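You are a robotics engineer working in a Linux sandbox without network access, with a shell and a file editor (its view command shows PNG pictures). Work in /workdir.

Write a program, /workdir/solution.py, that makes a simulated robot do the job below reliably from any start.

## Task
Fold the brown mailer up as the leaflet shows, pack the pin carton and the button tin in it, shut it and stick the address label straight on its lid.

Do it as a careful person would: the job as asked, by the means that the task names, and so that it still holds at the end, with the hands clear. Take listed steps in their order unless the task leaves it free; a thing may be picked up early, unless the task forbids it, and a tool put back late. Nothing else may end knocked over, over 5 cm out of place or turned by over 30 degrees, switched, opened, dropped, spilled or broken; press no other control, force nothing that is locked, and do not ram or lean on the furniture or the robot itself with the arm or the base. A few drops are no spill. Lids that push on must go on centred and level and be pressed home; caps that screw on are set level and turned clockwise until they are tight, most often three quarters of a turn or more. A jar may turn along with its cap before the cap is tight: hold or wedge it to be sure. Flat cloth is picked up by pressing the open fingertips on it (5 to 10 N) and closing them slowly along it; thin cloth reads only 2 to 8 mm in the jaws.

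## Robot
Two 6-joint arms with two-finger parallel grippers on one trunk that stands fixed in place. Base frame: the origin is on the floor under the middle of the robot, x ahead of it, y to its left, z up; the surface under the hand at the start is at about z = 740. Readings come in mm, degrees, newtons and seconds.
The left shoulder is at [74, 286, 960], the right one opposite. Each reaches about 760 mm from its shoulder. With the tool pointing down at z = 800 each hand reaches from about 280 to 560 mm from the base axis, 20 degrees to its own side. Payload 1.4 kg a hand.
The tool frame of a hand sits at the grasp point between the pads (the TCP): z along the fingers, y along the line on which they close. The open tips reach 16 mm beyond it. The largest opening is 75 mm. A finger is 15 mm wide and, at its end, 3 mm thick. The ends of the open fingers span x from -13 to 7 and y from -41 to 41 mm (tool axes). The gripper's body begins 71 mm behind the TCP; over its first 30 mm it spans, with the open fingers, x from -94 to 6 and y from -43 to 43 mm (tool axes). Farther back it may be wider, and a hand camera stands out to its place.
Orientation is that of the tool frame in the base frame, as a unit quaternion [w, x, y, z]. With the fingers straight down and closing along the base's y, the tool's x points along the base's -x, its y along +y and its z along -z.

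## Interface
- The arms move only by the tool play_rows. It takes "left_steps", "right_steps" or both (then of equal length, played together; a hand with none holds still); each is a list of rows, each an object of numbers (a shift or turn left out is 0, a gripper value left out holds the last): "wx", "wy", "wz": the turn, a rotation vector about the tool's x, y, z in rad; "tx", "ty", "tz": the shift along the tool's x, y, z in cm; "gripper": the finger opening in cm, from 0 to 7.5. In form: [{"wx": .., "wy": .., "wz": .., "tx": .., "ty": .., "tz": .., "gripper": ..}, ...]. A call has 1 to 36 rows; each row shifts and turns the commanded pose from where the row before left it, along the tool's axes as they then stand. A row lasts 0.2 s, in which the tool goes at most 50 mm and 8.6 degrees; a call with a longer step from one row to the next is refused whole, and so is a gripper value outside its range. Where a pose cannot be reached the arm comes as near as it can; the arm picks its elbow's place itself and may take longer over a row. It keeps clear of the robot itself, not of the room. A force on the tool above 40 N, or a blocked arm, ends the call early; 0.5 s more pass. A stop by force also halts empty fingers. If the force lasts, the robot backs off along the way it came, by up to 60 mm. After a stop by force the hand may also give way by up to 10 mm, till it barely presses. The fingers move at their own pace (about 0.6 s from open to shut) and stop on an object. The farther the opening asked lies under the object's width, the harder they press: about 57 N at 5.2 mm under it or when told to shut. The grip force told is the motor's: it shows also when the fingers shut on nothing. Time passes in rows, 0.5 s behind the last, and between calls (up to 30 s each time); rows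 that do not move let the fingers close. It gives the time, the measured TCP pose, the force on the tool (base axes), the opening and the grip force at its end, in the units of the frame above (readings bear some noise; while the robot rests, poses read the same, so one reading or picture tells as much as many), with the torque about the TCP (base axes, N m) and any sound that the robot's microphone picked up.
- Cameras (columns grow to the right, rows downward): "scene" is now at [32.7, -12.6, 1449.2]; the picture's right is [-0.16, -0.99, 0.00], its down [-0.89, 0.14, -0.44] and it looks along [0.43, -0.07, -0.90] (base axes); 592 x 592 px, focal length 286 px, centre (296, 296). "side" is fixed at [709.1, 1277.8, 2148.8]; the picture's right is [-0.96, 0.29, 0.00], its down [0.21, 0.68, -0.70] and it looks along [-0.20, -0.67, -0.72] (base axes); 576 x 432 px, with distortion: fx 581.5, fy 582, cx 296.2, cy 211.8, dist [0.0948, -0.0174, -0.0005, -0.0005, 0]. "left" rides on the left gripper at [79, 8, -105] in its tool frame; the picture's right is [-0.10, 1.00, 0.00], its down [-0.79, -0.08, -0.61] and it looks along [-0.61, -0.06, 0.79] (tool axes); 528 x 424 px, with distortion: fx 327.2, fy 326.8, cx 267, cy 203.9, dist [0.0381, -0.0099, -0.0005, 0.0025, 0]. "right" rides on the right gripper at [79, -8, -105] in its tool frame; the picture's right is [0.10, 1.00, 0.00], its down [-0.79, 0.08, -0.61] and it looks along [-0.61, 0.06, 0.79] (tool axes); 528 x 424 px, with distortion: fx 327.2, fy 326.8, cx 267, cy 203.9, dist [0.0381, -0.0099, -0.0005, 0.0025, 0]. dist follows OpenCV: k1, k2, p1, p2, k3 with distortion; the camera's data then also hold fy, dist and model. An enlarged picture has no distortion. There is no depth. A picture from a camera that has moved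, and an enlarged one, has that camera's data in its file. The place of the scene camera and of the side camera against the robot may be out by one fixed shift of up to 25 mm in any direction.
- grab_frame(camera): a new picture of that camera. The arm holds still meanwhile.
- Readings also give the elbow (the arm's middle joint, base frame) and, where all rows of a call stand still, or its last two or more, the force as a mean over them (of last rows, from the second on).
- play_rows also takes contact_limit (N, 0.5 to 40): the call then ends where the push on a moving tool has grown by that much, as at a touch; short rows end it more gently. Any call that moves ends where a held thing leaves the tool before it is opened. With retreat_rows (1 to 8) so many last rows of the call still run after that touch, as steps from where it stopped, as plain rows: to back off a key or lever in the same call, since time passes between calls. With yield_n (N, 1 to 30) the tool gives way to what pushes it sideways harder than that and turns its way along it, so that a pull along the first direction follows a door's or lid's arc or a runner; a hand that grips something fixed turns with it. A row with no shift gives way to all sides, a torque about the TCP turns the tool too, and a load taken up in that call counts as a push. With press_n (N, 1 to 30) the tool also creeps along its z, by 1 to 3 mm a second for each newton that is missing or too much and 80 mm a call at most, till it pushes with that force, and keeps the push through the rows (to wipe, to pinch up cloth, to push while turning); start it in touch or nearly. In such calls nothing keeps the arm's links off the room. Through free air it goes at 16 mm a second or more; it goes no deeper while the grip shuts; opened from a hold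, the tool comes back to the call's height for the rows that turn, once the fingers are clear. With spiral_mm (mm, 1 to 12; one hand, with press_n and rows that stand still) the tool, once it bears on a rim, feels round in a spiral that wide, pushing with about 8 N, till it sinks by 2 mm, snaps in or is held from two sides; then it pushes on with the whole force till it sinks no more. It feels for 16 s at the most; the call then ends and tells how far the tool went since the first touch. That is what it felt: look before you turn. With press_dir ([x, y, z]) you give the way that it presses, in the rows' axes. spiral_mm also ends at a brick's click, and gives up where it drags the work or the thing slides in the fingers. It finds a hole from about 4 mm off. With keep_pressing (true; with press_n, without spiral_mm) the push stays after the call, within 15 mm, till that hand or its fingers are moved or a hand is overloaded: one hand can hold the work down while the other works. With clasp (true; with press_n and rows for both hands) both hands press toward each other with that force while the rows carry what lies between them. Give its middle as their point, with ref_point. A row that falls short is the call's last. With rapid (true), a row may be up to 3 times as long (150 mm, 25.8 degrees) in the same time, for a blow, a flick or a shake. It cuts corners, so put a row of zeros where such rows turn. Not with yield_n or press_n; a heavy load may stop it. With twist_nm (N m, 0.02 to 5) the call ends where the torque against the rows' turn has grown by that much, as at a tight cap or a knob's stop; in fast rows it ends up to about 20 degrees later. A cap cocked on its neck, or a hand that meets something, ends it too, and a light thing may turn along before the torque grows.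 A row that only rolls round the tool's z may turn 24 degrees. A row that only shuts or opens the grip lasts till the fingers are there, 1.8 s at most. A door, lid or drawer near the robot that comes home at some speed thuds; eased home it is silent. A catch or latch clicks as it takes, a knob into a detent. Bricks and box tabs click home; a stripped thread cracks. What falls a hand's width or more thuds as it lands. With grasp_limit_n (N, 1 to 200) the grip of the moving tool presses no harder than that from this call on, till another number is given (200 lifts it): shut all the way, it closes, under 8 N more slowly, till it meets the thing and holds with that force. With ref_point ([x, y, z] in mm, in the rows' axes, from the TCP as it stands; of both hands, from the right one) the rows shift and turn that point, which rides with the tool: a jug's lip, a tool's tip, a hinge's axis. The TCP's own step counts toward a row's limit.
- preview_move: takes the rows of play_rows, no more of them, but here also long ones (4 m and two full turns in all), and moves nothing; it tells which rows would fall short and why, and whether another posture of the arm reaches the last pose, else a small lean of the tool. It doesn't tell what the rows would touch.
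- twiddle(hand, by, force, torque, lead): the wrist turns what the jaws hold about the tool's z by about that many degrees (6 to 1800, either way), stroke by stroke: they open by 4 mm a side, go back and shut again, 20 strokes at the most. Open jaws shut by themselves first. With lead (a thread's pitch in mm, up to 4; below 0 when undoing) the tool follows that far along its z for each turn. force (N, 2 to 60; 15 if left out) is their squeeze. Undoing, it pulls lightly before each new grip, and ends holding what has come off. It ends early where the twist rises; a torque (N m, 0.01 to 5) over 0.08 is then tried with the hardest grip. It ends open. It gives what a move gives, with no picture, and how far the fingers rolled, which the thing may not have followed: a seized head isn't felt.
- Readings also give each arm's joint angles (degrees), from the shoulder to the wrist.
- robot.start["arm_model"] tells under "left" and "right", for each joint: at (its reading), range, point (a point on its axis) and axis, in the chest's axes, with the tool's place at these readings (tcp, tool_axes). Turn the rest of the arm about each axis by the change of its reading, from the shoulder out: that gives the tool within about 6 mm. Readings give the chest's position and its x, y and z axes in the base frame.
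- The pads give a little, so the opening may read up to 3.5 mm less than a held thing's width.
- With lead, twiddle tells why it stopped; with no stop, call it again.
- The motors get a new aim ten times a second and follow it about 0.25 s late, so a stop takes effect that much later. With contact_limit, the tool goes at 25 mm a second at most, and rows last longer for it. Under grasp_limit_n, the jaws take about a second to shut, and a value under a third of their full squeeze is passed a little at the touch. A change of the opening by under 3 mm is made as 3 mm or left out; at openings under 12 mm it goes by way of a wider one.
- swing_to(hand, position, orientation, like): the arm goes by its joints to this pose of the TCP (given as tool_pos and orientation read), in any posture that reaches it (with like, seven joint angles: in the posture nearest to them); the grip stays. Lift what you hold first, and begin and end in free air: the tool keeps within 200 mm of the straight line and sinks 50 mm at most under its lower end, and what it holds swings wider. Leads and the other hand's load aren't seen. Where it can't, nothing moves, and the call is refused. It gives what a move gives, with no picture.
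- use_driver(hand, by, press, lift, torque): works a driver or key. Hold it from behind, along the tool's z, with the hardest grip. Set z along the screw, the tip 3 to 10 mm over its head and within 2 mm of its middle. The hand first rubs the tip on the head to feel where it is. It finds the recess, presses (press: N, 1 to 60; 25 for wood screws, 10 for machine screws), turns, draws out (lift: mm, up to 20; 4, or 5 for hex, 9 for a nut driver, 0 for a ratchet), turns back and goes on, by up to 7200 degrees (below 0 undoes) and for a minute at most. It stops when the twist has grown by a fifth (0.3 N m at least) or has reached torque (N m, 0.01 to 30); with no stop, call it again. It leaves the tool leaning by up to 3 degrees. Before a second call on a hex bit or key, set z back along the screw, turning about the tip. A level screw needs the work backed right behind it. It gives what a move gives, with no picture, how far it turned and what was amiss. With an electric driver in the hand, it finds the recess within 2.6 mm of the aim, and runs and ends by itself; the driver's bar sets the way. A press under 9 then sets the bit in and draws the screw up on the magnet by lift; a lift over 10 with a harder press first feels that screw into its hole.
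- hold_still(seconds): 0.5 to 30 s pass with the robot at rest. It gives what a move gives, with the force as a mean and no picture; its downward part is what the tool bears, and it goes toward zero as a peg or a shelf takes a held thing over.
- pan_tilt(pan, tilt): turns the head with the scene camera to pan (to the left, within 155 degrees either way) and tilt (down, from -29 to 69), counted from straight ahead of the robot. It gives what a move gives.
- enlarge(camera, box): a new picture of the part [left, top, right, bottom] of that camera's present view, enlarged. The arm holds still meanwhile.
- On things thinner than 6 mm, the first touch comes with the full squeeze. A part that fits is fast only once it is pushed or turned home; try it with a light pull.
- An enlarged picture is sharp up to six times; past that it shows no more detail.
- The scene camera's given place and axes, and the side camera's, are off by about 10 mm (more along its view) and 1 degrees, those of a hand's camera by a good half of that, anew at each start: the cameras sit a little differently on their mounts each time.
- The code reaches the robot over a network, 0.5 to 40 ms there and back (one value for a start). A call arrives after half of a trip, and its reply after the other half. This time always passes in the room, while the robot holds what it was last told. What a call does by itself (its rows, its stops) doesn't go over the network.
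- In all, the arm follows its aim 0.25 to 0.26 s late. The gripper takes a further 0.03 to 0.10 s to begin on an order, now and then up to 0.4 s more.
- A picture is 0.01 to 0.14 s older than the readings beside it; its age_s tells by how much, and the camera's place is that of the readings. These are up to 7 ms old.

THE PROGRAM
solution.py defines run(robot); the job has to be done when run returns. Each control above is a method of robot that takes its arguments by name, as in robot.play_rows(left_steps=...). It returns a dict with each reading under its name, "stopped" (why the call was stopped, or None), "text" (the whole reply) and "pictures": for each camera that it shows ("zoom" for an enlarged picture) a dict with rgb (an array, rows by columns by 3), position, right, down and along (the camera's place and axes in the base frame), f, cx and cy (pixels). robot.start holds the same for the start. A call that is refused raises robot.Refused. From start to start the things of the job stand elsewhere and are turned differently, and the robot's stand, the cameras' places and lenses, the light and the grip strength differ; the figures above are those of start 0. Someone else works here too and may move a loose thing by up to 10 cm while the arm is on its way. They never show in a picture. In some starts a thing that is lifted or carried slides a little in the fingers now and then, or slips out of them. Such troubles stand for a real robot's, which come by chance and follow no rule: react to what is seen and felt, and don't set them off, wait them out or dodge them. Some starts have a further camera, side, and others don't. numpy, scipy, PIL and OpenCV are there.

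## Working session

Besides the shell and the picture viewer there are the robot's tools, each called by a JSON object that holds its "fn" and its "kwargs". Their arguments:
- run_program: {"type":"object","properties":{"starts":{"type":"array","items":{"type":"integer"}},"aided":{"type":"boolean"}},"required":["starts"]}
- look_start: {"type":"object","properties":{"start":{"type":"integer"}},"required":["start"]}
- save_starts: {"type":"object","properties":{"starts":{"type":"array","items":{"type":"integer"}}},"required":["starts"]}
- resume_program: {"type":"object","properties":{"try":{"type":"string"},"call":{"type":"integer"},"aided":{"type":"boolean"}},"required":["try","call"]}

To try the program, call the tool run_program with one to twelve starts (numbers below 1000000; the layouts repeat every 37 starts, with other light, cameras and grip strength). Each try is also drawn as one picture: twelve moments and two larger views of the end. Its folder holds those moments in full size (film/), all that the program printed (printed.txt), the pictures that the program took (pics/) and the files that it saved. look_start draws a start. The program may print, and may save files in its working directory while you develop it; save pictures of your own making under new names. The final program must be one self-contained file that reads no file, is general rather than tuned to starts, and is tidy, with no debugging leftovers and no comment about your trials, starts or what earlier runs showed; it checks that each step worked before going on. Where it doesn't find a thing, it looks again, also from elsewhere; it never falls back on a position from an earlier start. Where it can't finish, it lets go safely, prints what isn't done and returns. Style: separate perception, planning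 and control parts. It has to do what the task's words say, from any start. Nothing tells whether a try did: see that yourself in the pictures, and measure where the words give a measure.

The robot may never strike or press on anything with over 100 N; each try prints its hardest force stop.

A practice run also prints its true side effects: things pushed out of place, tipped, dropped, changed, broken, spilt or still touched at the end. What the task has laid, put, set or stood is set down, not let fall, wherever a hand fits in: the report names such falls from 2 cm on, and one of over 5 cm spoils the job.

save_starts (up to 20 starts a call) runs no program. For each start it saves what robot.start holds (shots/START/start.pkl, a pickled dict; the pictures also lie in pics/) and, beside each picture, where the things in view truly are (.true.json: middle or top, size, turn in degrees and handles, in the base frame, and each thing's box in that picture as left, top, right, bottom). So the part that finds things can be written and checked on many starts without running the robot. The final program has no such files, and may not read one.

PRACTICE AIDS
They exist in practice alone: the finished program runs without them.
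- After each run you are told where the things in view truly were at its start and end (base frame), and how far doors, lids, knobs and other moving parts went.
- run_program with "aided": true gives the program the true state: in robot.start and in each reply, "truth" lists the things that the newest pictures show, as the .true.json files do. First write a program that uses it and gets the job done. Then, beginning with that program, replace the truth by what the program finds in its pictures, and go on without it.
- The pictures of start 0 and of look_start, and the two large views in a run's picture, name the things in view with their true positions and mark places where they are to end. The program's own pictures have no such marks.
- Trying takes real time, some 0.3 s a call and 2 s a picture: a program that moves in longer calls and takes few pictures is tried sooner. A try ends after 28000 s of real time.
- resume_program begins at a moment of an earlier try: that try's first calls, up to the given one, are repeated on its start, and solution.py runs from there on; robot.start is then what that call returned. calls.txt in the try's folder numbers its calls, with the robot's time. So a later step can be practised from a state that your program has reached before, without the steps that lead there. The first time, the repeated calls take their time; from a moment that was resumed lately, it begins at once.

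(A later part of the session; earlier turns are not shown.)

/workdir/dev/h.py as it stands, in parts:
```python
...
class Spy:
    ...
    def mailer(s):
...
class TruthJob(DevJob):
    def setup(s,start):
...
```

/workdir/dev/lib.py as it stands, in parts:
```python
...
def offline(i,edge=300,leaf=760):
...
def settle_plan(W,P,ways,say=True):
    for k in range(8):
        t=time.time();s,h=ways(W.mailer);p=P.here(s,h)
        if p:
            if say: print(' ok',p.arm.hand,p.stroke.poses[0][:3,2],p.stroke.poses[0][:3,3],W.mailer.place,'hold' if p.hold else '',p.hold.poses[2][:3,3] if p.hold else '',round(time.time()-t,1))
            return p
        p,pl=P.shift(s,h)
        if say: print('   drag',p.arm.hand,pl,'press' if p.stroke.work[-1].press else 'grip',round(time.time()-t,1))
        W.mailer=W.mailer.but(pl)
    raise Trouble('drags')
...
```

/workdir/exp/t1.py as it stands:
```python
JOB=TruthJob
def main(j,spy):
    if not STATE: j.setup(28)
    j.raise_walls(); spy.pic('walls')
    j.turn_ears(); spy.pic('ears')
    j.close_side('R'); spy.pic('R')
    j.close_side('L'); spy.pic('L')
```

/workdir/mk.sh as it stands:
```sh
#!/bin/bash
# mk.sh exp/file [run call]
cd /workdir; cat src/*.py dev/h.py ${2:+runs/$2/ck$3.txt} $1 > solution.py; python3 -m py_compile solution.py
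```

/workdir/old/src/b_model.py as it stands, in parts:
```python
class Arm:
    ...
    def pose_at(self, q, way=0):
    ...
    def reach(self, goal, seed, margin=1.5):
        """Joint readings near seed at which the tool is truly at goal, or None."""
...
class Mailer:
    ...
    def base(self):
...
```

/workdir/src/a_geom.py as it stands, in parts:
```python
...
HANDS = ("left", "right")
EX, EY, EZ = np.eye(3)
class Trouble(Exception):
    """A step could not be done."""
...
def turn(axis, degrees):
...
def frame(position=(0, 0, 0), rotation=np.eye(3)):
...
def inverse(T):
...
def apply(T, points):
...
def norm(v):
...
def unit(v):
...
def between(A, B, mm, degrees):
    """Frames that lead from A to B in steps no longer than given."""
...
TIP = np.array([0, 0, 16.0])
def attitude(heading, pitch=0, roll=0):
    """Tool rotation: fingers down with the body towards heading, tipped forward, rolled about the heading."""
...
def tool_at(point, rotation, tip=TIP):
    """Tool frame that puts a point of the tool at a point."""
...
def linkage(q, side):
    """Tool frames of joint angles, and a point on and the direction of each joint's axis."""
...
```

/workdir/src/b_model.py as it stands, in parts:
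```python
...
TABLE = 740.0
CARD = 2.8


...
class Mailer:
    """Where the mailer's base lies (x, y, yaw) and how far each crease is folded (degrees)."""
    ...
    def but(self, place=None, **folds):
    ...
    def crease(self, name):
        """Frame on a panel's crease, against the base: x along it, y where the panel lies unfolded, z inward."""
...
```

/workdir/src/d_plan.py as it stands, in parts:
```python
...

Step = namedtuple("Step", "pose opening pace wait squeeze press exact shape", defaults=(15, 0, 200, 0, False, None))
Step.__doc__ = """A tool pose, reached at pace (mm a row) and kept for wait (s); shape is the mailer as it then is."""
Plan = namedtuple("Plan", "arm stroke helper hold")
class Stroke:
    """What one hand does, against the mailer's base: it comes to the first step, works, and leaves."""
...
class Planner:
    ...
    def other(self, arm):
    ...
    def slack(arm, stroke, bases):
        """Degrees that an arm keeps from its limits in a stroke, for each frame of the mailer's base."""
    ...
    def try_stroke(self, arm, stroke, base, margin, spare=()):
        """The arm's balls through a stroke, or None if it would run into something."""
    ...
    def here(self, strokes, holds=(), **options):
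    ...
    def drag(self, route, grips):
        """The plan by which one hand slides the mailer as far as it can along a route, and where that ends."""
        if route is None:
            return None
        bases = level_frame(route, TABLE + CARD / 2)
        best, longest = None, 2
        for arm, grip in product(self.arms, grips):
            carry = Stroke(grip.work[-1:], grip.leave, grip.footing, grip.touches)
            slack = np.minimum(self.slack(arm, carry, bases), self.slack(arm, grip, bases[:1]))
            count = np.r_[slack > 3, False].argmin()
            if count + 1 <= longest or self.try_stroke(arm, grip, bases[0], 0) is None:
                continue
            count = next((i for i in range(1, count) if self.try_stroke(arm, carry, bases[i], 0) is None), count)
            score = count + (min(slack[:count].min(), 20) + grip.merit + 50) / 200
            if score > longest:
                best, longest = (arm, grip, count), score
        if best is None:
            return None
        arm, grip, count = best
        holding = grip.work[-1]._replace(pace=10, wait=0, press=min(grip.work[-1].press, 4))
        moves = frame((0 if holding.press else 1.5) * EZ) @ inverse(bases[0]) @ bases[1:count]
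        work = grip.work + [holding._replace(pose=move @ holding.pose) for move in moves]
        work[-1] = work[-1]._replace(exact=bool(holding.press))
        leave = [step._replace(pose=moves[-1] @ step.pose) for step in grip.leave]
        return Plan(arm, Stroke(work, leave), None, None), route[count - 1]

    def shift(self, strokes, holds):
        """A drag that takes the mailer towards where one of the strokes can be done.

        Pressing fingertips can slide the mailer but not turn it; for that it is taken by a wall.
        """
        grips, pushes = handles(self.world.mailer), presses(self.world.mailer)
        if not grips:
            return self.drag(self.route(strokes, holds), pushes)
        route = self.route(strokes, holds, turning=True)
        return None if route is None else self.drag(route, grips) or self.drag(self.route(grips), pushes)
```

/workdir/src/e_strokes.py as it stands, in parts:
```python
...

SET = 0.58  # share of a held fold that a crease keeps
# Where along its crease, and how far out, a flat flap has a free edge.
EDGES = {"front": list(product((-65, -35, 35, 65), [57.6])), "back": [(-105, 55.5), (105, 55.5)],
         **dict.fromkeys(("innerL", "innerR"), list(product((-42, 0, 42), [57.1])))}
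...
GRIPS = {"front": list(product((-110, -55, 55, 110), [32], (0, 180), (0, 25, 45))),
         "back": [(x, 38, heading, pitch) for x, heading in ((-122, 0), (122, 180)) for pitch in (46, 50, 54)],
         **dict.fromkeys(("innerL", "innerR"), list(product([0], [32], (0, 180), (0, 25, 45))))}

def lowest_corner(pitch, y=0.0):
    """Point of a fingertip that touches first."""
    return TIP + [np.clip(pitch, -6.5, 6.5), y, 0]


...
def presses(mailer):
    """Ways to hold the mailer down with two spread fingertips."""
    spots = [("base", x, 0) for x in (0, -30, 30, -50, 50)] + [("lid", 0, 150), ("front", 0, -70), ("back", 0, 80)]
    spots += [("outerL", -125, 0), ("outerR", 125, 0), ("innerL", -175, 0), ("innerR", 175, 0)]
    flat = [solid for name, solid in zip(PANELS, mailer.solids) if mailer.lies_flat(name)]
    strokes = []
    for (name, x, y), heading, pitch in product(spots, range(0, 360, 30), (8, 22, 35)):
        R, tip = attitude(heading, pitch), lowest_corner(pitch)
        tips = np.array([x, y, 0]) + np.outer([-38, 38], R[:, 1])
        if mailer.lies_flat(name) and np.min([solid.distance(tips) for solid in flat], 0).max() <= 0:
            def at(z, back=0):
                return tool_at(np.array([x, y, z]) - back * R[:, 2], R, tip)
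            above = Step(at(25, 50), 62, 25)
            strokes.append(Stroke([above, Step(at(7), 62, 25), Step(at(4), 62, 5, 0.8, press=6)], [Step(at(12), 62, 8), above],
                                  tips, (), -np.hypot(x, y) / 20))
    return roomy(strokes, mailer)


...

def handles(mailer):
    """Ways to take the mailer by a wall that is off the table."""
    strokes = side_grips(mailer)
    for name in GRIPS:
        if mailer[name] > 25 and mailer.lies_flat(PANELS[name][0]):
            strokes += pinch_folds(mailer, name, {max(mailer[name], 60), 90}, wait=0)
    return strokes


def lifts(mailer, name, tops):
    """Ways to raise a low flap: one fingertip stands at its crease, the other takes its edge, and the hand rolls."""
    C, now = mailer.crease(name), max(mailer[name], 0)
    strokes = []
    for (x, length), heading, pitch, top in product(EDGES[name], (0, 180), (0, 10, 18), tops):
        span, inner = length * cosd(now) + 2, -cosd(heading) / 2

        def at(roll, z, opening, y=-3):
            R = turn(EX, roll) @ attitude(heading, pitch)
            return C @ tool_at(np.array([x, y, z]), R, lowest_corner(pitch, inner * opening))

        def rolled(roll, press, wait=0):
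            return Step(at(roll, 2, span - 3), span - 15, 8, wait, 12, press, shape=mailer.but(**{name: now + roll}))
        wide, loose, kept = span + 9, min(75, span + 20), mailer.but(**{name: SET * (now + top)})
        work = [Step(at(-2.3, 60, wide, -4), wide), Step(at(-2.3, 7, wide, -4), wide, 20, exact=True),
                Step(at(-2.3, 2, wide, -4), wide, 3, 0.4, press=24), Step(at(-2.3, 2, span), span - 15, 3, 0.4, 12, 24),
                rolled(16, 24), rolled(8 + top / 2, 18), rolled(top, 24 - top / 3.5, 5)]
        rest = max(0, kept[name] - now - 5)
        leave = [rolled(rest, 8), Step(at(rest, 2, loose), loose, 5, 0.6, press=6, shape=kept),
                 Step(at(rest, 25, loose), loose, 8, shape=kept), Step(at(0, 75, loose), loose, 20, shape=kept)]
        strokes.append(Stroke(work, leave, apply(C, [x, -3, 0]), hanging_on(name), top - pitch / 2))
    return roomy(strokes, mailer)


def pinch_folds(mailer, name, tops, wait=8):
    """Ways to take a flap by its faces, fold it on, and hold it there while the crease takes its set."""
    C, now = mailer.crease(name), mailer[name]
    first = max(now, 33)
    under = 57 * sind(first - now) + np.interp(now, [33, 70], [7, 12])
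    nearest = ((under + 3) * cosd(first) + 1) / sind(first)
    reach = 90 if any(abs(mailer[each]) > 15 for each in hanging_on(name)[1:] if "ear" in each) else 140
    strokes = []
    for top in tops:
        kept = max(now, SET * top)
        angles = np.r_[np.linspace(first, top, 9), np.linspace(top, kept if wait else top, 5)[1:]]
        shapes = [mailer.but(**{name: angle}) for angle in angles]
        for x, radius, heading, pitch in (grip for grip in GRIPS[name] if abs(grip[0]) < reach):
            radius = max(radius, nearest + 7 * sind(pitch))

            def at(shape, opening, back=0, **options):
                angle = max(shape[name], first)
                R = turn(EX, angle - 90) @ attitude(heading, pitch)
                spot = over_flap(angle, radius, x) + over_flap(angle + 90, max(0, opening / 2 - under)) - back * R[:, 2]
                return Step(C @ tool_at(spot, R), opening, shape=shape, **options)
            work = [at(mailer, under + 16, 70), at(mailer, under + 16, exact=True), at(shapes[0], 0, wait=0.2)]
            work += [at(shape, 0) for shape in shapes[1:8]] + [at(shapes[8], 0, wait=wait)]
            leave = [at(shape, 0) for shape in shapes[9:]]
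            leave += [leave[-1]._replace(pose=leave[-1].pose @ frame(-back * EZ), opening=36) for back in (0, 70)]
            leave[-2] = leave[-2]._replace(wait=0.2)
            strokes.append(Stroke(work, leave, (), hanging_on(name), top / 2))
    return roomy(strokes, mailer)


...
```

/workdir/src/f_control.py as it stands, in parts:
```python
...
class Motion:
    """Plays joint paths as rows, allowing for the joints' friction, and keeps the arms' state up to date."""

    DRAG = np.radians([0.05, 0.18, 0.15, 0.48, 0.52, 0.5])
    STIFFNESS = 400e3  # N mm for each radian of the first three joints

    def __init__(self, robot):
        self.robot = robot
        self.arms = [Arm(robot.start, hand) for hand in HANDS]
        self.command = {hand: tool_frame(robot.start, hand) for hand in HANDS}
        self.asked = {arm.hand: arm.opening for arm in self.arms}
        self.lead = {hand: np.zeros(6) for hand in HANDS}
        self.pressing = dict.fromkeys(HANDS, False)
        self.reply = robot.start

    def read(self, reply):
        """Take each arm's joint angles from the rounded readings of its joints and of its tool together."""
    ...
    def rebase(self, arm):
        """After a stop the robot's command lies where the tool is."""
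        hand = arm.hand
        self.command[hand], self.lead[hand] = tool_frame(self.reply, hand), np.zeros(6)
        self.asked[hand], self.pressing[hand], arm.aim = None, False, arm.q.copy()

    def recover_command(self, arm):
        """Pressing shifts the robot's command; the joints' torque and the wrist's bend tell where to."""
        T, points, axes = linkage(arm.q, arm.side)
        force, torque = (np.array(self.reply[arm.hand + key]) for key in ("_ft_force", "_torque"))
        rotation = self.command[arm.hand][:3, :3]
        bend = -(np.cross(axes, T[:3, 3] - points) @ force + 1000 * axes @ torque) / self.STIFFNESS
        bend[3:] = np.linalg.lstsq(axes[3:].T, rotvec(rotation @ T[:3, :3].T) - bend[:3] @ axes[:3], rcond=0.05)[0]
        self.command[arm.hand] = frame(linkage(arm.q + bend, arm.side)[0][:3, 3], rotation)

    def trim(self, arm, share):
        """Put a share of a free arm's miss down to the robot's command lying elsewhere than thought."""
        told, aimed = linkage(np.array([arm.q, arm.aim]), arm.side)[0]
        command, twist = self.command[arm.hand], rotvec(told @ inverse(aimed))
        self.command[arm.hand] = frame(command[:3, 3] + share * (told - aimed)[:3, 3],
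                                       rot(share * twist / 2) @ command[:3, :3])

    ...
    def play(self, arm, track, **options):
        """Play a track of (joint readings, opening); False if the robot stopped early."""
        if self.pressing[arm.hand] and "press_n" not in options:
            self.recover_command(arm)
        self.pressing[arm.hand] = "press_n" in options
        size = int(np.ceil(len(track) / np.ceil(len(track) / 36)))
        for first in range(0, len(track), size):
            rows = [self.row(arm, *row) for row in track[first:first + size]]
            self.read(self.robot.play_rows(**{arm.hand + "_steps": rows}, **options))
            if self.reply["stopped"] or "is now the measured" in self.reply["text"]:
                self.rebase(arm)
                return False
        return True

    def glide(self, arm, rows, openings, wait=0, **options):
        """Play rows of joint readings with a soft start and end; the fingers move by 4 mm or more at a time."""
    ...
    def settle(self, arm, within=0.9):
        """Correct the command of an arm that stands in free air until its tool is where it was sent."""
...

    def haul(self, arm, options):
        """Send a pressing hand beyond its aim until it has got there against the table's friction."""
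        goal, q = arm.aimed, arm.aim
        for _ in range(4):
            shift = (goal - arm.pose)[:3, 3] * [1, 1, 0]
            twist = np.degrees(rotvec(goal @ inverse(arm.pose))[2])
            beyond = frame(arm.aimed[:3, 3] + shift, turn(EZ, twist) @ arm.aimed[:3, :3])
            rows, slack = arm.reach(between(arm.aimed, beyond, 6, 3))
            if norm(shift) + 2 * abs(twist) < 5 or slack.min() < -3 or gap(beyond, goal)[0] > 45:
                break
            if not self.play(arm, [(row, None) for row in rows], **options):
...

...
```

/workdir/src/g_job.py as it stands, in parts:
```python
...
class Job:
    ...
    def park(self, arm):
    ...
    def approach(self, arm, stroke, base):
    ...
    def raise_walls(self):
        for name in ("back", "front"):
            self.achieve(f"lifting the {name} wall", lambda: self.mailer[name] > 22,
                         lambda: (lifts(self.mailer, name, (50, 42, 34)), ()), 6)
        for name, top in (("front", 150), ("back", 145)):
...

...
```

```bash
cd /workdir && cp -r src old/src_pressn && python3 - <<'E'
s=open('src/f_control.py').read()
a=s.index('    def recover_command'); b=s.index('    def trim(')
s=s[:a]+s[b:]
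s=s.replace('''    STIFFNESS = 400e3  # N mm for each radian of the first three joints
''','''    GIVE = np.radians([0.19, 0.2, 0.16, 5, 5, 6.4]) / 1000  # how far each joint yields to a torque of 1 N mm
''')
s=s.replace('''        self.pressing = dict.fromkeys(HANDS, False)
''','')
s=s.replace("self.asked[hand], self.pressing[hand], arm.aim = None, False, arm.q.copy()","self.asked[hand], arm.aim = None, arm.q.copy()")
s=s.replace('''        if self.pressing[arm.hand] and "press_n" not in options:
            self.recover_command(arm)
        self.pressing[arm.hand] = "press_n" in options
''','')
a=s.index('    def haul(')
s=s[:a]+'''    def loaded(self, arm, step, base):
        """The pose to aim at for the tool to stay at a step's pose and to exert its force there."""
        pose = base @ step.pose
        if step.force is None:
            return pose
        q = arm.reach(pose)[0]
        T, points, axes = linkage(q, arm.side)
        return arm.pose_at(q + self.GIVE * (np.cross(axes, apply(T, step.foot) - points) @ base[:3, :3] @ step.force))

    def follow(self, arm, steps, base):
        """Take a hand through steps that are given against base; False if the robot stopped early."""
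        poses, openings = [arm.aimed], [arm.opening if self.asked[arm.hand] is None else self.asked[arm.hand]]
        for step, following in zip(steps, steps[1:] + [None]):
            if arm.reach(base @ step.pose)[1] < -3:
                raise Trouble(f"the {arm.hand} arm cannot reach")
            part = between(poses[-1], self.loaded(arm, step, base), step.pace, 6)
            poses += list(part)
            openings += list(np.linspace(openings[-1], step.opening, len(part) + 1)[1:])
            if following and following.squeeze == step.squeeze and not (step.wait or step.exact):
                continue
            if not self.glide(arm, arm.reach(np.array(poses[1:]))[0], openings[1:], step.wait, grasp_limit_n=step.squeeze):
                return False
            if step.exact:
                self.settle(arm)
            poses, openings = poses[-1:], openings[-1:]
        return True
'''
open('src/f_control.py','w').write(s)

s=open('src/d_plan.py').read()
s=s.replace('''Step = namedtuple("Step", "pose opening pace wait squeeze press exact shape", defaults=(15, 0, 200, 0, False, None))
Step.__doc__ = """A tool pose, reached at pace (mm a row) and kept for wait (s); shape is the mailer as it then is."""''',
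'''Step = namedtuple("Step", "pose opening pace wait squeeze force foot exact shape",
                  defaults=(15, 0, 200, None, TIP, False, None))
Step.__doc__ = """A tool pose, reached at pace (mm a row) and kept for wait (s).

The tool exerts force with its point foot; shape is the mailer as it then is.
"""''')
a=s.index("        holding = grip.work[-1]._replace(pace=10"); b=s.index("        leave = [step._replace(pose=moves[-1]")
s=s[:a]+'''        holding = grip.work[-1]._replace(pace=10, wait=0)
        moves = frame((1.5 if holding.force is None else 0) * EZ) @ inverse(bases[0]) @ bases[:count]
        poses = moves @ holding.pose
        work = grip.work + [holding._replace(pose=pose, force=None if holding.force is None else
                                             holding.force + TABLE_FRICTION * norm(holding.force) * unit(way))
                            for pose, way in zip(poses, np.gradient(poses[:, :3, 3], axis=0))]
        work.append(holding._replace(pose=poses[-1]))
'''+s[b:]
open('src/d_plan.py','w').write(s)
s=open('src/b_model.py').read()
s=s.replace("CARD = 2.8\n","TABLE_FRICTION = 0.35\nCARD = 2.8\n")
open('src/b_model.py','w').write(s)

s=open('src/e_strokes.py').read()
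s=s.replace('''            strokes.append(Stroke([above, Step(at(7), 62, 25), Step(at(4), 62, 5, 0.8, press=6)], [Step(at(12), 62, 8), above],
                                  tips, (), -np.hypot(x, y) / 20))''','''            on = Step(at(1), 62, 5)
            strokes.append(Stroke([above, Step(at(8), 62, 25), on, on._replace(force=-10 * EZ, foot=tip)],
                                  [on, Step(at(12), 62, 8), above], tips, (), -np.hypot(x, y) / 20))''')
a=s.index("        def at(roll, z, opening, y=-3):"); b=s.index("        strokes.append(Stroke(work, leave, apply(C, [x, -3, 0])")
s=s[:a]+'''        def at(roll, z, opening, y=-3):
            R = turn(EX, roll) @ attitude(heading, pitch)
            return C @ tool_at(np.array([x, y, z]), R, lowest_corner(pitch, inner * opening))

        def rolled(roll, press, squeeze, wait=0, share=1):
            return Step(at(roll, 1.4, span), span - 12, 6, wait, squeeze, -press * C[:3, :3] @ [0, 0.1, 1],
                        lowest_corner(pitch, inner * span * share), shape=mailer.but(**{name: now + roll + 3}))
        wide, loose, kept = span + 9, min(75, span + 16), mailer.but(**{name: SET * (now + top)})
        work = [Step(at(-2.8, 60, wide, -6), wide), Step(at(-2.8, 6, wide, -6), wide, 20, exact=True),
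                Step(at(-2.8, 1, wide, -6), wide, 3), rolled(-2.8, 24, 11, 0, 0.7)._replace(opening=wide),
                rolled(-2.8, 24, 11, 0.6, 0.7), rolled(16, 24, 11), rolled(top, 22, 6, 5)]
        rest = max(0, kept[name] - now - 3)
        leave = [rolled(rest, 10, 6), rolled(rest, 4, 200, 0.6)._replace(opening=loose, pose=at(rest, 1.4, loose)),
                 Step(at(rest, 25, loose), loose, 8, shape=kept), Step(at(0, 75, loose), loose, 20, shape=kept)]
'''+s[b:]
open('src/e_strokes.py','w').write(s)
E
cat > exp/t4.py <<'E'
JOB=TruthJob
def main(j,spy):
    j.setup(28); mo=j.motion
    for name,top in (('back',45),('front',45),('innerR',35)):
        m=j.world.mailer=spy.mailer(); B=m.base; C=m.crease(name); p=j.planner.here(lifts(m,name,(top,)))
        if not p: continue
        a,st=p.arm,p.stroke; j.park(j.planner.other(a)); j.approach(a,st,B); print(name,a.hand)
        for i,s in enumerate(st.steps[1:]):
            mo.follow(a,[s],B); T=inverse(B@C)@a.pose; r=mo.reply; tips=sorted([apply(T,TIP+[0,k*a.opening/2,0]) for k in (1,-1)],key=lambda t:t[1])
            if 1<i<9: print(re.sub(' +',' ',f" {tips[0].round(1)}{tips[1].round(1)} F{((B@C)[:3,:3].T@r[a.hand+'_ft_force']).round()} w{a.opening:.0f}/{r[a.hand+'_finger_force']:.0f} a={spy.ang[name]} B{(C[:3,:3].T@apply(inverse(B),spy.mailer().base[:3,3]))[:2].round()}"))
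E
./mk.sh exp/t4.py
```

```text
(no output)
```

{"fn": "run_program", "kwargs": {"starts": [28], "aided": true}}

```text
start 28: the program ran to its end; ended at 140 s after 36 calls; force stops 0; side effects: none; picture: runs/040_start28/film.png
truly, at the start (base frame, mm): brown mailer middle [403.0, -1.0, 741.0], turned -98.0 degrees; pin carton middle [676.0, 223.0, 748.0], turned -140.0 degrees; brown mailer inside top [406.0, -2.0, 743.0], turned -98.0 degrees; button tin middle [388.0, 336.0, 748.0], turned 18.0 degrees; address label middle [608.0, -337.0, 815.0], turned -78.0 degrees; brown mailer right front ear middle [307.0, -103.0, 741.0], turned to -0.0 degrees (shut 90.0, open 0.0); brown mailer left front ear middle [337.0, 122.0, 741.0], turned to -0.0 degrees (shut 90.0, open 0.0); brown mailer right outer wall middle [386.0, -123.0, 741.0], turned to -0.0 degrees (shut 90.0, open 0.0); brown mailer left wall top middle [423.0, 152.0, 741.0], turned to 0.0 degrees (shut 90.0, open 0.0); brown mailer left inner wall middle [427.0, 184.0, 741.0], turned to 0.0 degrees (shut 90.0, open 0.0); brown mailer left outer wall middle [419.0, 120.0, 741.0], turned to -0.0 degrees (shut 90.0, open 0.0); brown mailer right wall top middle [382.0, -155.0, 741.0], turned to 0.0 degrees (shut 90.0, open 0.0); brown mailer front wall middle [321.0, 10.0, 741.0], turned to -0.0 degrees (shut 90.0, open 0.0); brown mailer right inner wall middle [378.0, -186.0, 741.0], turned to 0.0 degrees (shut 90.0, open 0.0); brown mailer right back ear middle [468.0, -125.0, 741.0], turned to 0.0 degrees (shut 90.0, open 0.0); brown mailer left back ear middle [498.0, 101.0, 741.0], turned to 0.0 degrees (shut 90.0, open 0.0)
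truly, at the end (base frame, mm): brown mailer middle [405.0, 4.0, 743.0], turned -98.0 degrees; pin carton middle [676.0, 223.0, 748.0], turned -140.0 degrees; brown mailer inside top [409.0, 3.0, 745.0], turned -98.0 degrees; button tin middle [388.0, 336.0, 748.0], turned 18.0 degrees; address label middle [608.0, -337.0, 815.0], turned -78.0 degrees; brown mailer right inner wall middle [381.0, -181.0, 748.0], turned to 10.1 degrees (shut 90.0, open 0.0); brown mailer right wall top middle [385.0, -150.0, 743.0], turned to -1.4 degrees (shut 90.0, open 0.0); brown mailer right front ear middle [312.0, -98.0, 757.0], turned to 0.1 degrees (shut 90.0, open 0.0); brown mailer right outer wall middle [389.0, -118.0, 743.0], turned to -0.1 degrees (shut 90.0, open 0.0); brown mailer right back ear middle [471.0, -120.0, 742.0], turned to -0.0 degrees (shut 90.0, open 0.0); brown mailer front wall middle [326.0, 14.0, 757.0], turned to 21.9 degrees (shut 90.0, open 0.0); brown mailer right lid wing middle [555.0, -121.0, 742.0], turned to 0.0 degrees (shut 90.0, open 0.0); brown mailer back wall middle [488.0, -7.0, 742.0], turned to 2.4 degrees (shut 90.0, open 0.0); brown mailer lid middle [568.0, -18.0, 742.0], turned to -0.5 degrees (shut 90.0, open 0.0); brown mailer left front ear middle [342.0, 127.0, 756.0], turned to 0.0 degrees (shut 90.0, open 0.0); brown mailer left outer wall middle [421.0, 125.0, 743.0], turned to 0.2 degrees (shut 90.0, open 0.0)
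truly, parts that move: brown mailer right front ear turns from 90 (shut) to 0 (open) degrees: -0 at the start, -0 to 0.1 on the way, 0.1 at the end; brown mailer left front ear turns from 90 (shut) to 0 (open) degrees: -0 at the start, -0 to -0 on the way, 0 at the end; brown mailer right outer wall turns from 90 (shut) to 0 (open) degrees: -0 at the start, -0.6 to 0.2 on the way, -0.1 at the end; brown mailer left wall top turns from 90 (shut) to 0 (open) degrees: 0 at the start, 0 to 0 on the way, -0 at the end; brown mailer left inner wall turns from 90 (shut) to 0 (open) degrees: 0 at the start, 0 to 0 on the way, 0 at the end; brown mailer left outer wall turns from 90 (shut) to 0 (open) degrees: -0 at the start, -0 to 0.2 on the way, 0.2 at the end; brown mailer right wall top turns from 90 (shut) to 0 (open) degrees: 0 at the start, -2.9 to 11 on the way, -1.4 at the end; brown mailer front wall turns from 90 (shut) to 0 (open) degrees: -0 at the start, -0 to 49.8 on the way, 21.9 at the end
back right
 [105.9 -9.7 -3. ][105.9 56.9 -6.5] F[-3. 5. 27.] w67/0 a=0.0 B[0. 0.]
 [105.9 -8.2 -3.2][105.9 53.7 -6.7] F[-3. 4. 28.] w62/12 a=0.0 B[-0. 1.]
 [106.4 -10.4 -3.5][106.2 47. 10.9] F[-1. 5. 25.] w59/11 a=17.9 B[0. 0.]
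 [106.6 -9.3 -4.1][106.3 24.9 26.6] F[-1. 3. 22.] w46/0 a=1.9 B[ 0. -1.]
 [104.8 -3.6 0.9][104.4 40. 18.3] F[ 1. -2. 9.] w47/0 a=1.9 B[ 0. -1.]
 [104.6 -3. 1.9][104.4 64.4 30.7] F[-1. 1. 6.] w73/0 a=1.9 B[ 0. -1.]
 [107.2 -5.1 22.4][106.8 62.8 50.7] F[-0. 1. -4.] w74/0 a=1.9 B[ 0. -2.]
front right
 [-65.9 -1.9 -1.3][-65.6 66.4 -3.3] F[ 2. 6. 25.] w68/0 a=0.0 B[0. 0.]
 [-65.5 -0.6 -1.1][-65.2 60.7 -3.5] F[ 1. 4. 25.] w61/14 a=-0.0 B[0. 0.]
 [-62.7 -6.6 1.2][-62.4 52. 16.9] F[-1. 6. 26.] w61/10 a=20.2 B[0. 0.]
 [-60.6 -8. 0.1][-60.8 33.2 38.6] F[-2. 5. 26.] w56/4 a=49.8 B[0. 0.]
 [-60.5 -3.6 3.2][-60.9 48.3 25.4] F[ 2. -1. 10.] w56/4 a=27.8 B[0. 0.]
 [-60.5 -1.1 4.2][-60.6 67. 34.5] F[ 3. -3. 4.] w75/0 a=21.9 B[ 0. -2.]
 [-59.9 -4.1 26.5][-59.7 64.5 56.5] F[ 2. -2. -2.] w75/0 a=21.9 B[ 0. -2.]
innerR right
 [42.7 -4.9 -0.8][42.4 62.8 -3.5] F[-1. 3. 27.] w68/0 a=-0.0 B[-0. 0.]
 [42.7 -4.3 -0.9][42.6 60. -3.7] F[-2. 4. 27.] w64/8 a=0.0 B[-0. 1.]
 [41.2 -6.9 -0.7][41.1 54.3 16.1] F[ 1. 3. 27.] w63/10 a=11.2 B[-0. 0.]
 [41.6 -8.9 -1.3][41.8 42.8 33.1] F[ 0. 2. 29.] w62/3 a=30.3 B[-0. 0.]
 [41.7 -6.6 0.3][41.8 53.7 18.8] F[-3. -1. 13.] w63/7 a=20.5 B[-0. 0.]
 [42.2 -1.1 1.4][42.2 69.8 24.5] F[3. 2. 4.] w75/0 a=8.0 B[-1. -5.]
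 [41.1 -1.4 23.8][41.2 69.6 46.6] F[ 0. -1. -2.] w75/0 a=10.1 B[-1. -5.]
real 146 cpu 2
```

```bash
cd /workdir && python3 - <<'E'
s=open('src/e_strokes.py').read()
s=s.replace("rolled(-2.8, 24, 11, 0, 0.7)._replace","rolled(-2.8, 26, 14, 0, 0.7)._replace").replace("rolled(-2.8, 24, 11, 0.6, 0.7), rolled(16, 24, 11), rolled(top, 22, 6, 5)]","rolled(-2.8, 26, 14, 0.6, 0.7), rolled(min(top - 5, 28), 26, 14), rolled(top, 24, 8, 6)]")
s=s.replace("rolled(rest, 10, 6), rolled","rolled(rest, 12, 8), rolled")
s=s.replace('(-105, 55.5), (105, 55.5)','(-102, 55.5), (102, 55.5)')
s=s.replace("SET = 0.58  # share of a held fold that a crease keeps\n","")
s=s.replace("SET * (now + top)","sprung_back(now + top + 4)").replace("SET * top","sprung_back(top)")
s=s.replace('''def lowest_corner(''','''def sprung_back(degrees):
    """What a crease keeps of a fold at which it was held for some seconds."""
    return max(0, 0.65 * (degrees - 14))


def lowest_corner(''')
open('src/e_strokes.py','w').write(s)
E
./mk.sh exp/t1.py
```

```text
(no output)
```

{"fn": "run_program", "kwargs": {"starts": [28], "aided": true}}

```text
start 28: the program ran to its end; ended at 131 s after 40 calls; force stops 0; side effects: none; picture: runs/041_start28/film.png
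truly, at the start (base frame, mm): brown mailer middle [403.0, -1.0, 741.0], turned -98.0 degrees; pin carton middle [676.0, 223.0, 748.0], turned -140.0 degrees; brown mailer inside top [406.0, -2.0, 743.0], turned -98.0 degrees; button tin middle [388.0, 336.0, 748.0], turned 18.0 degrees; address label middle [608.0, -337.0, 815.0], turned -78.0 degrees; brown mailer right front ear middle [307.0, -103.0, 741.0], turned to -0.0 degrees (shut 90.0, open 0.0); brown mailer left front ear middle [337.0, 122.0, 741.0], turned to -0.0 degrees (shut 90.0, open 0.0); brown mailer right outer wall middle [386.0, -123.0, 741.0], turned to -0.0 degrees (shut 90.0, open 0.0); brown mailer left wall top middle [423.0, 152.0, 741.0], turned to 0.0 degrees (shut 90.0, open 0.0); brown mailer left inner wall middle [427.0, 184.0, 741.0], turned to 0.0 degrees (shut 90.0, open 0.0); brown mailer left outer wall middle [419.0, 120.0, 741.0], turned to -0.0 degrees (shut 90.0, open 0.0); brown mailer right wall top middle [382.0, -155.0, 741.0], turned to 0.0 degrees (shut 90.0, open 0.0); brown mailer front wall middle [321.0, 10.0, 741.0], turned to -0.0 degrees (shut 90.0, open 0.0); brown mailer right inner wall middle [378.0, -186.0, 741.0], turned to 0.0 degrees (shut 90.0, open 0.0); brown mailer right back ear middle [468.0, -125.0, 741.0], turned to 0.0 degrees (shut 90.0, open 0.0); brown mailer left back ear middle [498.0, 101.0, 741.0], turned to 0.0 degrees (shut 90.0, open 0.0)
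truly, at the end (base frame, mm): brown mailer middle [395.0, -4.0, 742.0], turned -90.0 degrees; pin carton middle [676.0, 223.0, 748.0], turned -140.0 degrees; brown mailer inside top [399.0, -4.0, 743.0], turned -90.0 degrees; button tin middle [388.0, 336.0, 748.0], turned 18.0 degrees; address label middle [608.0, -337.0, 815.0], turned -78.0 degrees; brown mailer right front ear middle [316.0, -118.0, 753.0], turned to 0.4 degrees (shut 90.0, open 0.0); brown mailer front wall middle [314.0, -4.0, 753.0], turned to 24.3 degrees (shut 90.0, open 0.0); brown mailer right outer wall middle [395.0, -126.0, 742.0], turned to 0.5 degrees (shut 90.0, open 0.0); brown mailer right wall top middle [395.0, -159.0, 742.0], turned to 0.1 degrees (shut 90.0, open 0.0); brown mailer right inner wall middle [396.0, -190.0, 742.0], turned to -0.0 degrees (shut 90.0, open 0.0); brown mailer right back ear middle [474.0, -117.0, 753.0], turned to 1.2 degrees (shut 90.0, open 0.0); brown mailer left front ear middle [315.0, 109.0, 753.0], turned to 0.0 degrees (shut 90.0, open 0.0); brown mailer back wall middle [475.0, -3.0, 754.0], turned to 24.4 degrees (shut 90.0, open 0.0); brown mailer left outer wall middle [394.0, 119.0, 742.0], turned to 0.6 degrees (shut 90.0, open 0.0); brown mailer left wall top middle [394.0, 151.0, 742.0], turned to -0.0 degrees (shut 90.0, open 0.0); brown mailer right lid wing middle [550.0, -106.0, 788.0], turned to 1.3 degrees (shut 90.0, open 0.0)
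truly, parts that move: brown mailer right front ear turns from 90 (shut) to 0 (open) degrees: -0 at the start, -0 to 0.4 on the way, 0.4 at the end; brown mailer left front ear turns from 90 (shut) to 0 (open) degrees: -0 at the start, -0 to -0 on the way, 0 at the end; brown mailer right outer wall turns from 90 (shut) to 0 (open) degrees: -0 at the start, -0 to 0.9 on the way, 0.5 at the end; brown mailer left wall top turns from 90 (shut) to 0 (open) degrees: 0 at the start, 0 to 0 on the way, -0 at the end; brown mailer left inner wall turns from 90 (shut) to 0 (open) degrees: 0 at the start, 0 to 0 on the way, 0 at the end; brown mailer left outer wall turns from 90 (shut) to 0 (open) degrees: -0 at the start, -0 to 0.9 on the way, 0.6 at the end; brown mailer right wall top turns from 90 (shut) to 0 (open) degrees: 0 at the start, 0 to 0.1 on the way, 0.1 at the end; brown mailer front wall turns from 90 (shut) to 0 (open) degrees: -0 at the start, -0 to 56.5 on the way, 24.3 at the end
  do right z=[ 0. -0. -1.] at=[102.  82.  74.] n=11  cpu=1
#15 t=48 [389.  -4. -90.] back=26
  do right z=[-0.2  0.  -1. ] at=[ 61. -83.  75.] n=11  cpu=2
#27 t=89 [393.  -4. -90.] front=16 back=25
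  do right z=[-0.2  0.  -1. ] at=[ 61. -82.  75.] n=11  cpu=3
#40 t=131 [395.  -4. -90.] front=24 back=24
t)
<run_path>.Trouble: there is no room on the table for folding the front wall

real 138 cpu 4
```

```bash
cd /workdir && cat > /tmp/b.py <<'E'
exec(open('/workdir/dev/lib.py').read())
W,P=offline(28,320)
m=W.mailer=Mailer([395,-4,-90],front=24,back=24)
ro=roomy; roomy=lambda s,m:s
for name,top in (('front',150),('back',145)):
  S=pinch_folds(m,name,[top]); print(len(S),len(ro(S,m)))
  for st in ro(S,m):
    print(st.poses[1][:3,3],st.poses[1][:3,2],[ (P.slack(a,st,m.base[None]).round(), P.try_stroke(a,st,m.base,0) is not None) for a in P.arms])
E
python3 /tmp/b.py
```

```text
24 20
[110.  -94.2  26.2] [ 0.   0.8 -0.5] [(array([-51.]), False), (array([-38.]), False)]
[116.8 -94.6  26.4] [-0.4  0.8 -0.5] [(array([-1.]), False), (array([-35.]), False)]
[121.3 -93.6  25.8] [-0.7  0.6 -0.4] [(array([-1.]), False), (array([-1.]), False)]
[110.  -94.2  26.2] [ 0.   0.8 -0.5] [(array([-34.]), False), (array([-39.]), False)]
[103.2 -94.6  26.4] [ 0.4  0.8 -0.5] [(array([-21.]), False), (array([-1.]), False)]
[ 55.  -94.2  26.2] [ 0.   0.8 -0.5] [(array([-49.]), False), (array([-37.]), False)]
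[ 61.8 -94.6  26.4] [-0.4  0.8 -0.5] [(array([-1.]), False), (array([-32.]), False)]
[ 66.3 -93.6  25.8] [-0.7  0.6 -0.4] [(array([-1.]), False), (array([-57.]), False)]
[ 55.  -94.2  26.2] [ 0.   0.8 -0.5] [(array([-35.]), False), (array([-41.]), False)]
[ 48.2 -94.6  26.4] [ 0.4  0.8 -0.5] [(array([-25.]), False), (array([-1.]), False)]
[-55.  -94.2  26.2] [ 0.   0.8 -0.5] [(array([-42.]), False), (array([-35.]), False)]
[-48.2 -94.6  26.4] [-0.4  0.8 -0.5] [(array([-1.]), False), (array([-26.]), False)]
[-55.  -94.2  26.2] [ 0.   0.8 -0.5] [(array([-37.]), False), (array([-48.]), False)]
[-61.8 -94.6  26.4] [ 0.4  0.8 -0.5] [(array([-32.]), False), (array([-1.]), False)]
[-66.3 -93.6  25.8] [ 0.7  0.6 -0.4] [(array([-52.]), False), (array([-1.]), False)]
[-110.   -94.2   26.2] [ 0.   0.8 -0.5] [(array([-39.]), False), (array([-34.]), False)]
[-103.2  -94.6   26.4] [-0.4  0.8 -0.5] [(array([-1.]), False), (array([-22.]), False)]
[-110.   -94.2   26.2] [ 0.   0.8 -0.5] [(array([-38.]), False), (array([-50.]), False)]
[-116.8  -94.6   26.4] [ 0.4  0.8 -0.5] [(array([-35.]), False), (array([-1.]), False)]
[-121.3  -93.6   25.8] [ 0.7  0.6 -0.4] [(array([-1.]), False), (array([-1.]), False)]
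6 6
[-133.5   95.2   26.8] [ 0.7 -0.6 -0.4] [(array([-39.]), False), (array([-1.]), False)]
[-134.3   94.5   26.3] [ 0.8 -0.5 -0.4] [(array([-39.]), True), (array([-1.]), False)]
[-134.9   93.7   25.9] [ 0.8 -0.5 -0.3] [(array([-40.]), False), (array([-1.]), False)]
[133.5  95.2  26.8] [-0.7 -0.6 -0.4] [(array([-1.]), False), (array([-40.]), False)]
[134.3  94.5  26.3] [-0.8 -0.5 -0.4] [(array([-1.]), False), (array([-40.]), False)]
[134.9  93.7  25.9] [-0.8 -0.5 -0.3] [(array([-1.]), False), (array([-40.]), False)]
```

```bash
cd /workdir && python3 - <<'E'
s=open('src/d_plan.py').read()
a=s.index("    def shift(self, strokes, holds):")
s=s[:a]+'''    def shift(self, strokes, holds):
        """A plan that takes the mailer towards where one of the strokes can be done, and the place it leads to.

        Pressing fingertips can slide the mailer but not turn it; for that it is taken by a flap, lifted if need be.
        """
        mailer = self.world.mailer
        route = self.route(strokes, holds, turning=True)
        if route is None:
            return None
        grips = handles(mailer)
        drag = self.drag(route, grips)
        if drag:
            return drag
        for name in EDGES:
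            if mailer[name] <= RAISED:
                more = handles(mailer.but(**{name: RAISED + 2}), [name])
                plan = self.drag(route, more) and self.here(lifts(mailer, name))
                if plan:
                    return plan, mailer.place
                grips += more
        return self.drag(self.route(grips), presses(mailer))
'''
open('src/d_plan.py','w').write(s)
s=open('src/e_strokes.py').read()
s=s.replace("def handles(mailer):","def handles(mailer, names=GRIPS):").replace("for name in GRIPS:\n        if mailer[name] > 25","for name in names:\n        if mailer[name] > RAISED")
s=s.replace("def lifts(mailer, name, tops):","def lifts(mailer, name, tops=(58, 50, 42, 34)):")
s=s.replace("# Where along its crease, and how far","RAISED = 20  # degrees from which on a finger gets under a flap\n# Where along its crease, and how far")
open('src/e_strokes.py','w').write(s)
s=open('src/g_job.py').read()
s=s.replace("self.mailer[name] > 22","self.mailer[name] > RAISED").replace(", (50, 42, 34)), ()), 6)","), ()), 6)")
open('src/g_job.py','w').write(s)
s=open('dev/lib.py').read()
s=s.replace("'press' if p.stroke.work[-1].press else 'grip'","'lift' if (pl==W.mailer.place).all() else 'press' if p.stroke.work[-1].force is not None else 'grip'").replace("W.mailer=W.mailer.but(pl)","W.mailer=(p.stroke.leave[-1].shape or W.mailer).but(pl)")
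open('dev/lib.py','w').write(s)
E
./mk.sh exp/t1.py 041_start28 40
```

```text
(no output)
```

{"fn": "resume_program", "kwargs": {"try": "041_start28", "call": 40, "aided": true}}

```text
start 28: the program ran to its end; ended at 619 s after 159 calls; force stops 0; side effects: none; picture: runs/042_start28/film.png
truly, at the start (base frame, mm): brown mailer middle [403.0, -1.0, 741.0], turned -98.0 degrees; pin carton middle [676.0, 223.0, 748.0], turned -140.0 degrees; brown mailer inside top [406.0, -2.0, 743.0], turned -98.0 degrees; button tin middle [388.0, 336.0, 748.0], turned 18.0 degrees; address label middle [608.0, -337.0, 815.0], turned -78.0 degrees; brown mailer right front ear middle [307.0, -103.0, 741.0], turned to -0.0 degrees (shut 90.0, open 0.0); brown mailer left front ear middle [337.0, 122.0, 741.0], turned to -0.0 degrees (shut 90.0, open 0.0); brown mailer right outer wall middle [386.0, -123.0, 741.0], turned to -0.0 degrees (shut 90.0, open 0.0); brown mailer left wall top middle [423.0, 152.0, 741.0], turned to 0.0 degrees (shut 90.0, open 0.0); brown mailer left inner wall middle [427.0, 184.0, 741.0], turned to 0.0 degrees (shut 90.0, open 0.0); brown mailer left outer wall middle [419.0, 120.0, 741.0], turned to -0.0 degrees (shut 90.0, open 0.0); brown mailer right wall top middle [382.0, -155.0, 741.0], turned to 0.0 degrees (shut 90.0, open 0.0); brown mailer front wall middle [321.0, 10.0, 741.0], turned to -0.0 degrees (shut 90.0, open 0.0); brown mailer right inner wall middle [378.0, -186.0, 741.0], turned to 0.0 degrees (shut 90.0, open 0.0); brown mailer right back ear middle [468.0, -125.0, 741.0], turned to 0.0 degrees (shut 90.0, open 0.0); brown mailer left back ear middle [498.0, 101.0, 741.0], turned to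 0.0 degrees (shut 90.0, open 0.0)
truly, at the end (base frame, mm): brown mailer middle [488.0, 16.0, 763.0], turned -151.0 degrees; pin carton middle [676.0, 223.0, 748.0], turned -140.0 degrees; brown mailer inside top [490.0, 12.0, 763.0], turned -151.0 degrees; button tin middle [388.0, 336.0, 748.0], turned 18.0 degrees; address label middle [608.0, -337.0, 815.0], turned -78.0 degrees; brown mailer right inner wall middle [326.0, -76.0, 764.0], turned to -0.0 degrees (shut 90.0, open 0.0); brown mailer right wall top middle [353.0, -60.0, 763.0], turned to 0.0 degrees (shut 90.0, open 0.0); brown mailer right outer wall middle [381.0, -44.0, 763.0], turned to 0.5 degrees (shut 90.0, open 0.0); brown mailer right back ear middle [427.0, -107.0, 742.0], turned to -0.4 degrees (shut 90.0, open 0.0); brown mailer right front ear middle [367.0, 0.0, 811.0], turned to -2.3 degrees (shut 90.0, open 0.0); brown mailer right lid wing middle [477.0, -175.0, 742.0], turned to 1.2 degrees (shut 90.0, open 0.0); brown mailer back wall middle [527.0, -53.0, 742.0], turned to 23.0 degrees (shut 90.0, open 0.0); brown mailer front wall middle [466.0, 54.0, 812.0], turned to 78.5 degrees (shut 90.0, open 0.0); brown mailer lid middle [567.0, -123.0, 742.0], turned to -0.1 degrees (shut 90.0, open 0.0); brown mailer tuck flap middle [605.0, -191.0, 742.0], turned to 0.1 degrees (shut 90.0, open 0.0); brown mailer left back ear middle [625.0, 5.0, 742.0], turned to -0.0 degrees (shut 90.0, open 0.0)
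truly, parts that move: brown mailer right front ear turns from 90 (shut) to 0 (open) degrees: -0 at the start, -18 to 3.1 on the way, -2.3 at the end; brown mailer left front ear turns from 90 (shut) to 0 (open) degrees: -0 at the start, -18 to -0 on the way, -6.5 at the end; brown mailer right outer wall turns from 90 (shut) to 0 (open) degrees: -0 at the start, -0 to 1.4 on the way, 0.5 at the end; brown mailer left wall top turns from 90 (shut) to 0 (open) degrees: 0 at the start, -4.2 to 10.5 on the way, 1.3 at the end; brown mailer left inner wall turns from 90 (shut) to 0 (open) degrees: 0 at the start, -0.6 to 77.3 on the way, 42.7 at the end; brown mailer left outer wall turns from 90 (shut) to 0 (open) degrees: -0 at the start, -2.1 to 2.5 on the way, 0.9 at the end; brown mailer right wall top turns from 90 (shut) to 0 (open) degrees: 0 at the start, 0 to 0.1 on the way, 0 at the end; brown mailer front wall turns from 90 (shut) to 0 (open) degrees: -0 at the start, -0 to 144.5 on the way, 78.5 at the end
  do left z=[ 0.   0.3 -1. ] at=[-186.  -41.   77.] n=11  cpu=4
#55 t=183 [395.  -3. -90.] front=24 back=24
  do left z=[ 0.   0.3 -1. ] at=[-185.  -41.   76.] n=11  cpu=7
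#69 t=229 [398.  -8. -89.] front=24 back=24 iL=23
  do left z=[ 0.8  0.4 -0.5] at=[-255.  -36.   59.] n=24  cpu=9
#80 t=256 [ 422.  -50. -134.] front=24 back=23 iL=42
  do right z=[-0.4  0.8 -0.5] at=[ -19. -147.   61.] n=17  cpu=9
#92 t=294 [ 418.  -47. -131.] front=82 back=24 feR=-6 iL=42 feL=-6
  do left z=[ 0.5  0.7 -0.5] at=[-223.  -61.   67.] n=23  cpu=12
#102 t=324 [ 394.  -97. -129.] front=82 back=23 feR=-6 iL=43 feL=-6
  do left z=[ 0.5  0.7 -0.5] at=[-222.  -61.   68.] n=26  cpu=14
#110 t=348 [ 358. -145. -125.] front=82 back=24 feR=-6 iL=43 feL=-6
  do left z=[ 0.5  0.7 -0.5] at=[-221.  -61.   70.] n=27  cpu=16
#119 t=372 [ 328. -200. -120.] front=82 back=24 feR=-6 iL=43 feL=-6
  do left z=[ 0.5  0.7 -0.5] at=[-221.  -61.   70.] n=30  cpu=18
#130 t=402 [ 312. -262. -115.] front=82 back=24 feR=-6 iL=43 feL=-6
  do right z=[-0.4  0.1 -0.9] at=[-19. -68. 109.] n=40  cpu=20
#139 t=435 [ 379. -280. -146.] front=82 back=24 feR=-6 iL=43 feL=-6
  do right z=[ 0.   0.1 -1. ] at=[110. -69. 117.] n=35  cpu=22
#149 t=465 [ 380. -286. -141.] front=86 back=22 feR=-4 iL=43 feL=-6
  do right z=[ 0.   0.1 -1. ] at=[110. -61. 118.] n=36  cpu=23
#160 t=496 [ 476.   28. -154.] front=78 back=22 feR=-2 iL=43 feL=-6
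  do right z=[-0.8 -0.5 -0.4] at=[188. 133.  51.] n=17  cpu=23
#169 t=527 [ 488.   15. -150.] front=79 back=23 feR=-2 iL=43 feL=-6
  do right z=[-0.8 -0.5 -0.4] at=[188. 132.  51.] n=17  cpu=24
#180 t=559 [ 488.   16. -151.] front=79 back=23 feR=-2 iL=43 feL=-6
  do right z=[-0.8 -0.5 -0.4] at=[188. 132.  51.] n=17  cpu=24
#189 t=589 [ 488.   16. -151.] front=78 back=23 feR=-2 iL=43 feL=-6
  do right z=[-0.8 -0.5 -0.4] at=[188. 132.  51.] n=17  cpu=24
#199 t=619 [ 488.   16. -151.] front=78 back=23 feR=-2 iL=43 feL=-6
(what + " did not work")
<run_path>.Trouble: folding the back wall did not work

real 416 cpu 24
```

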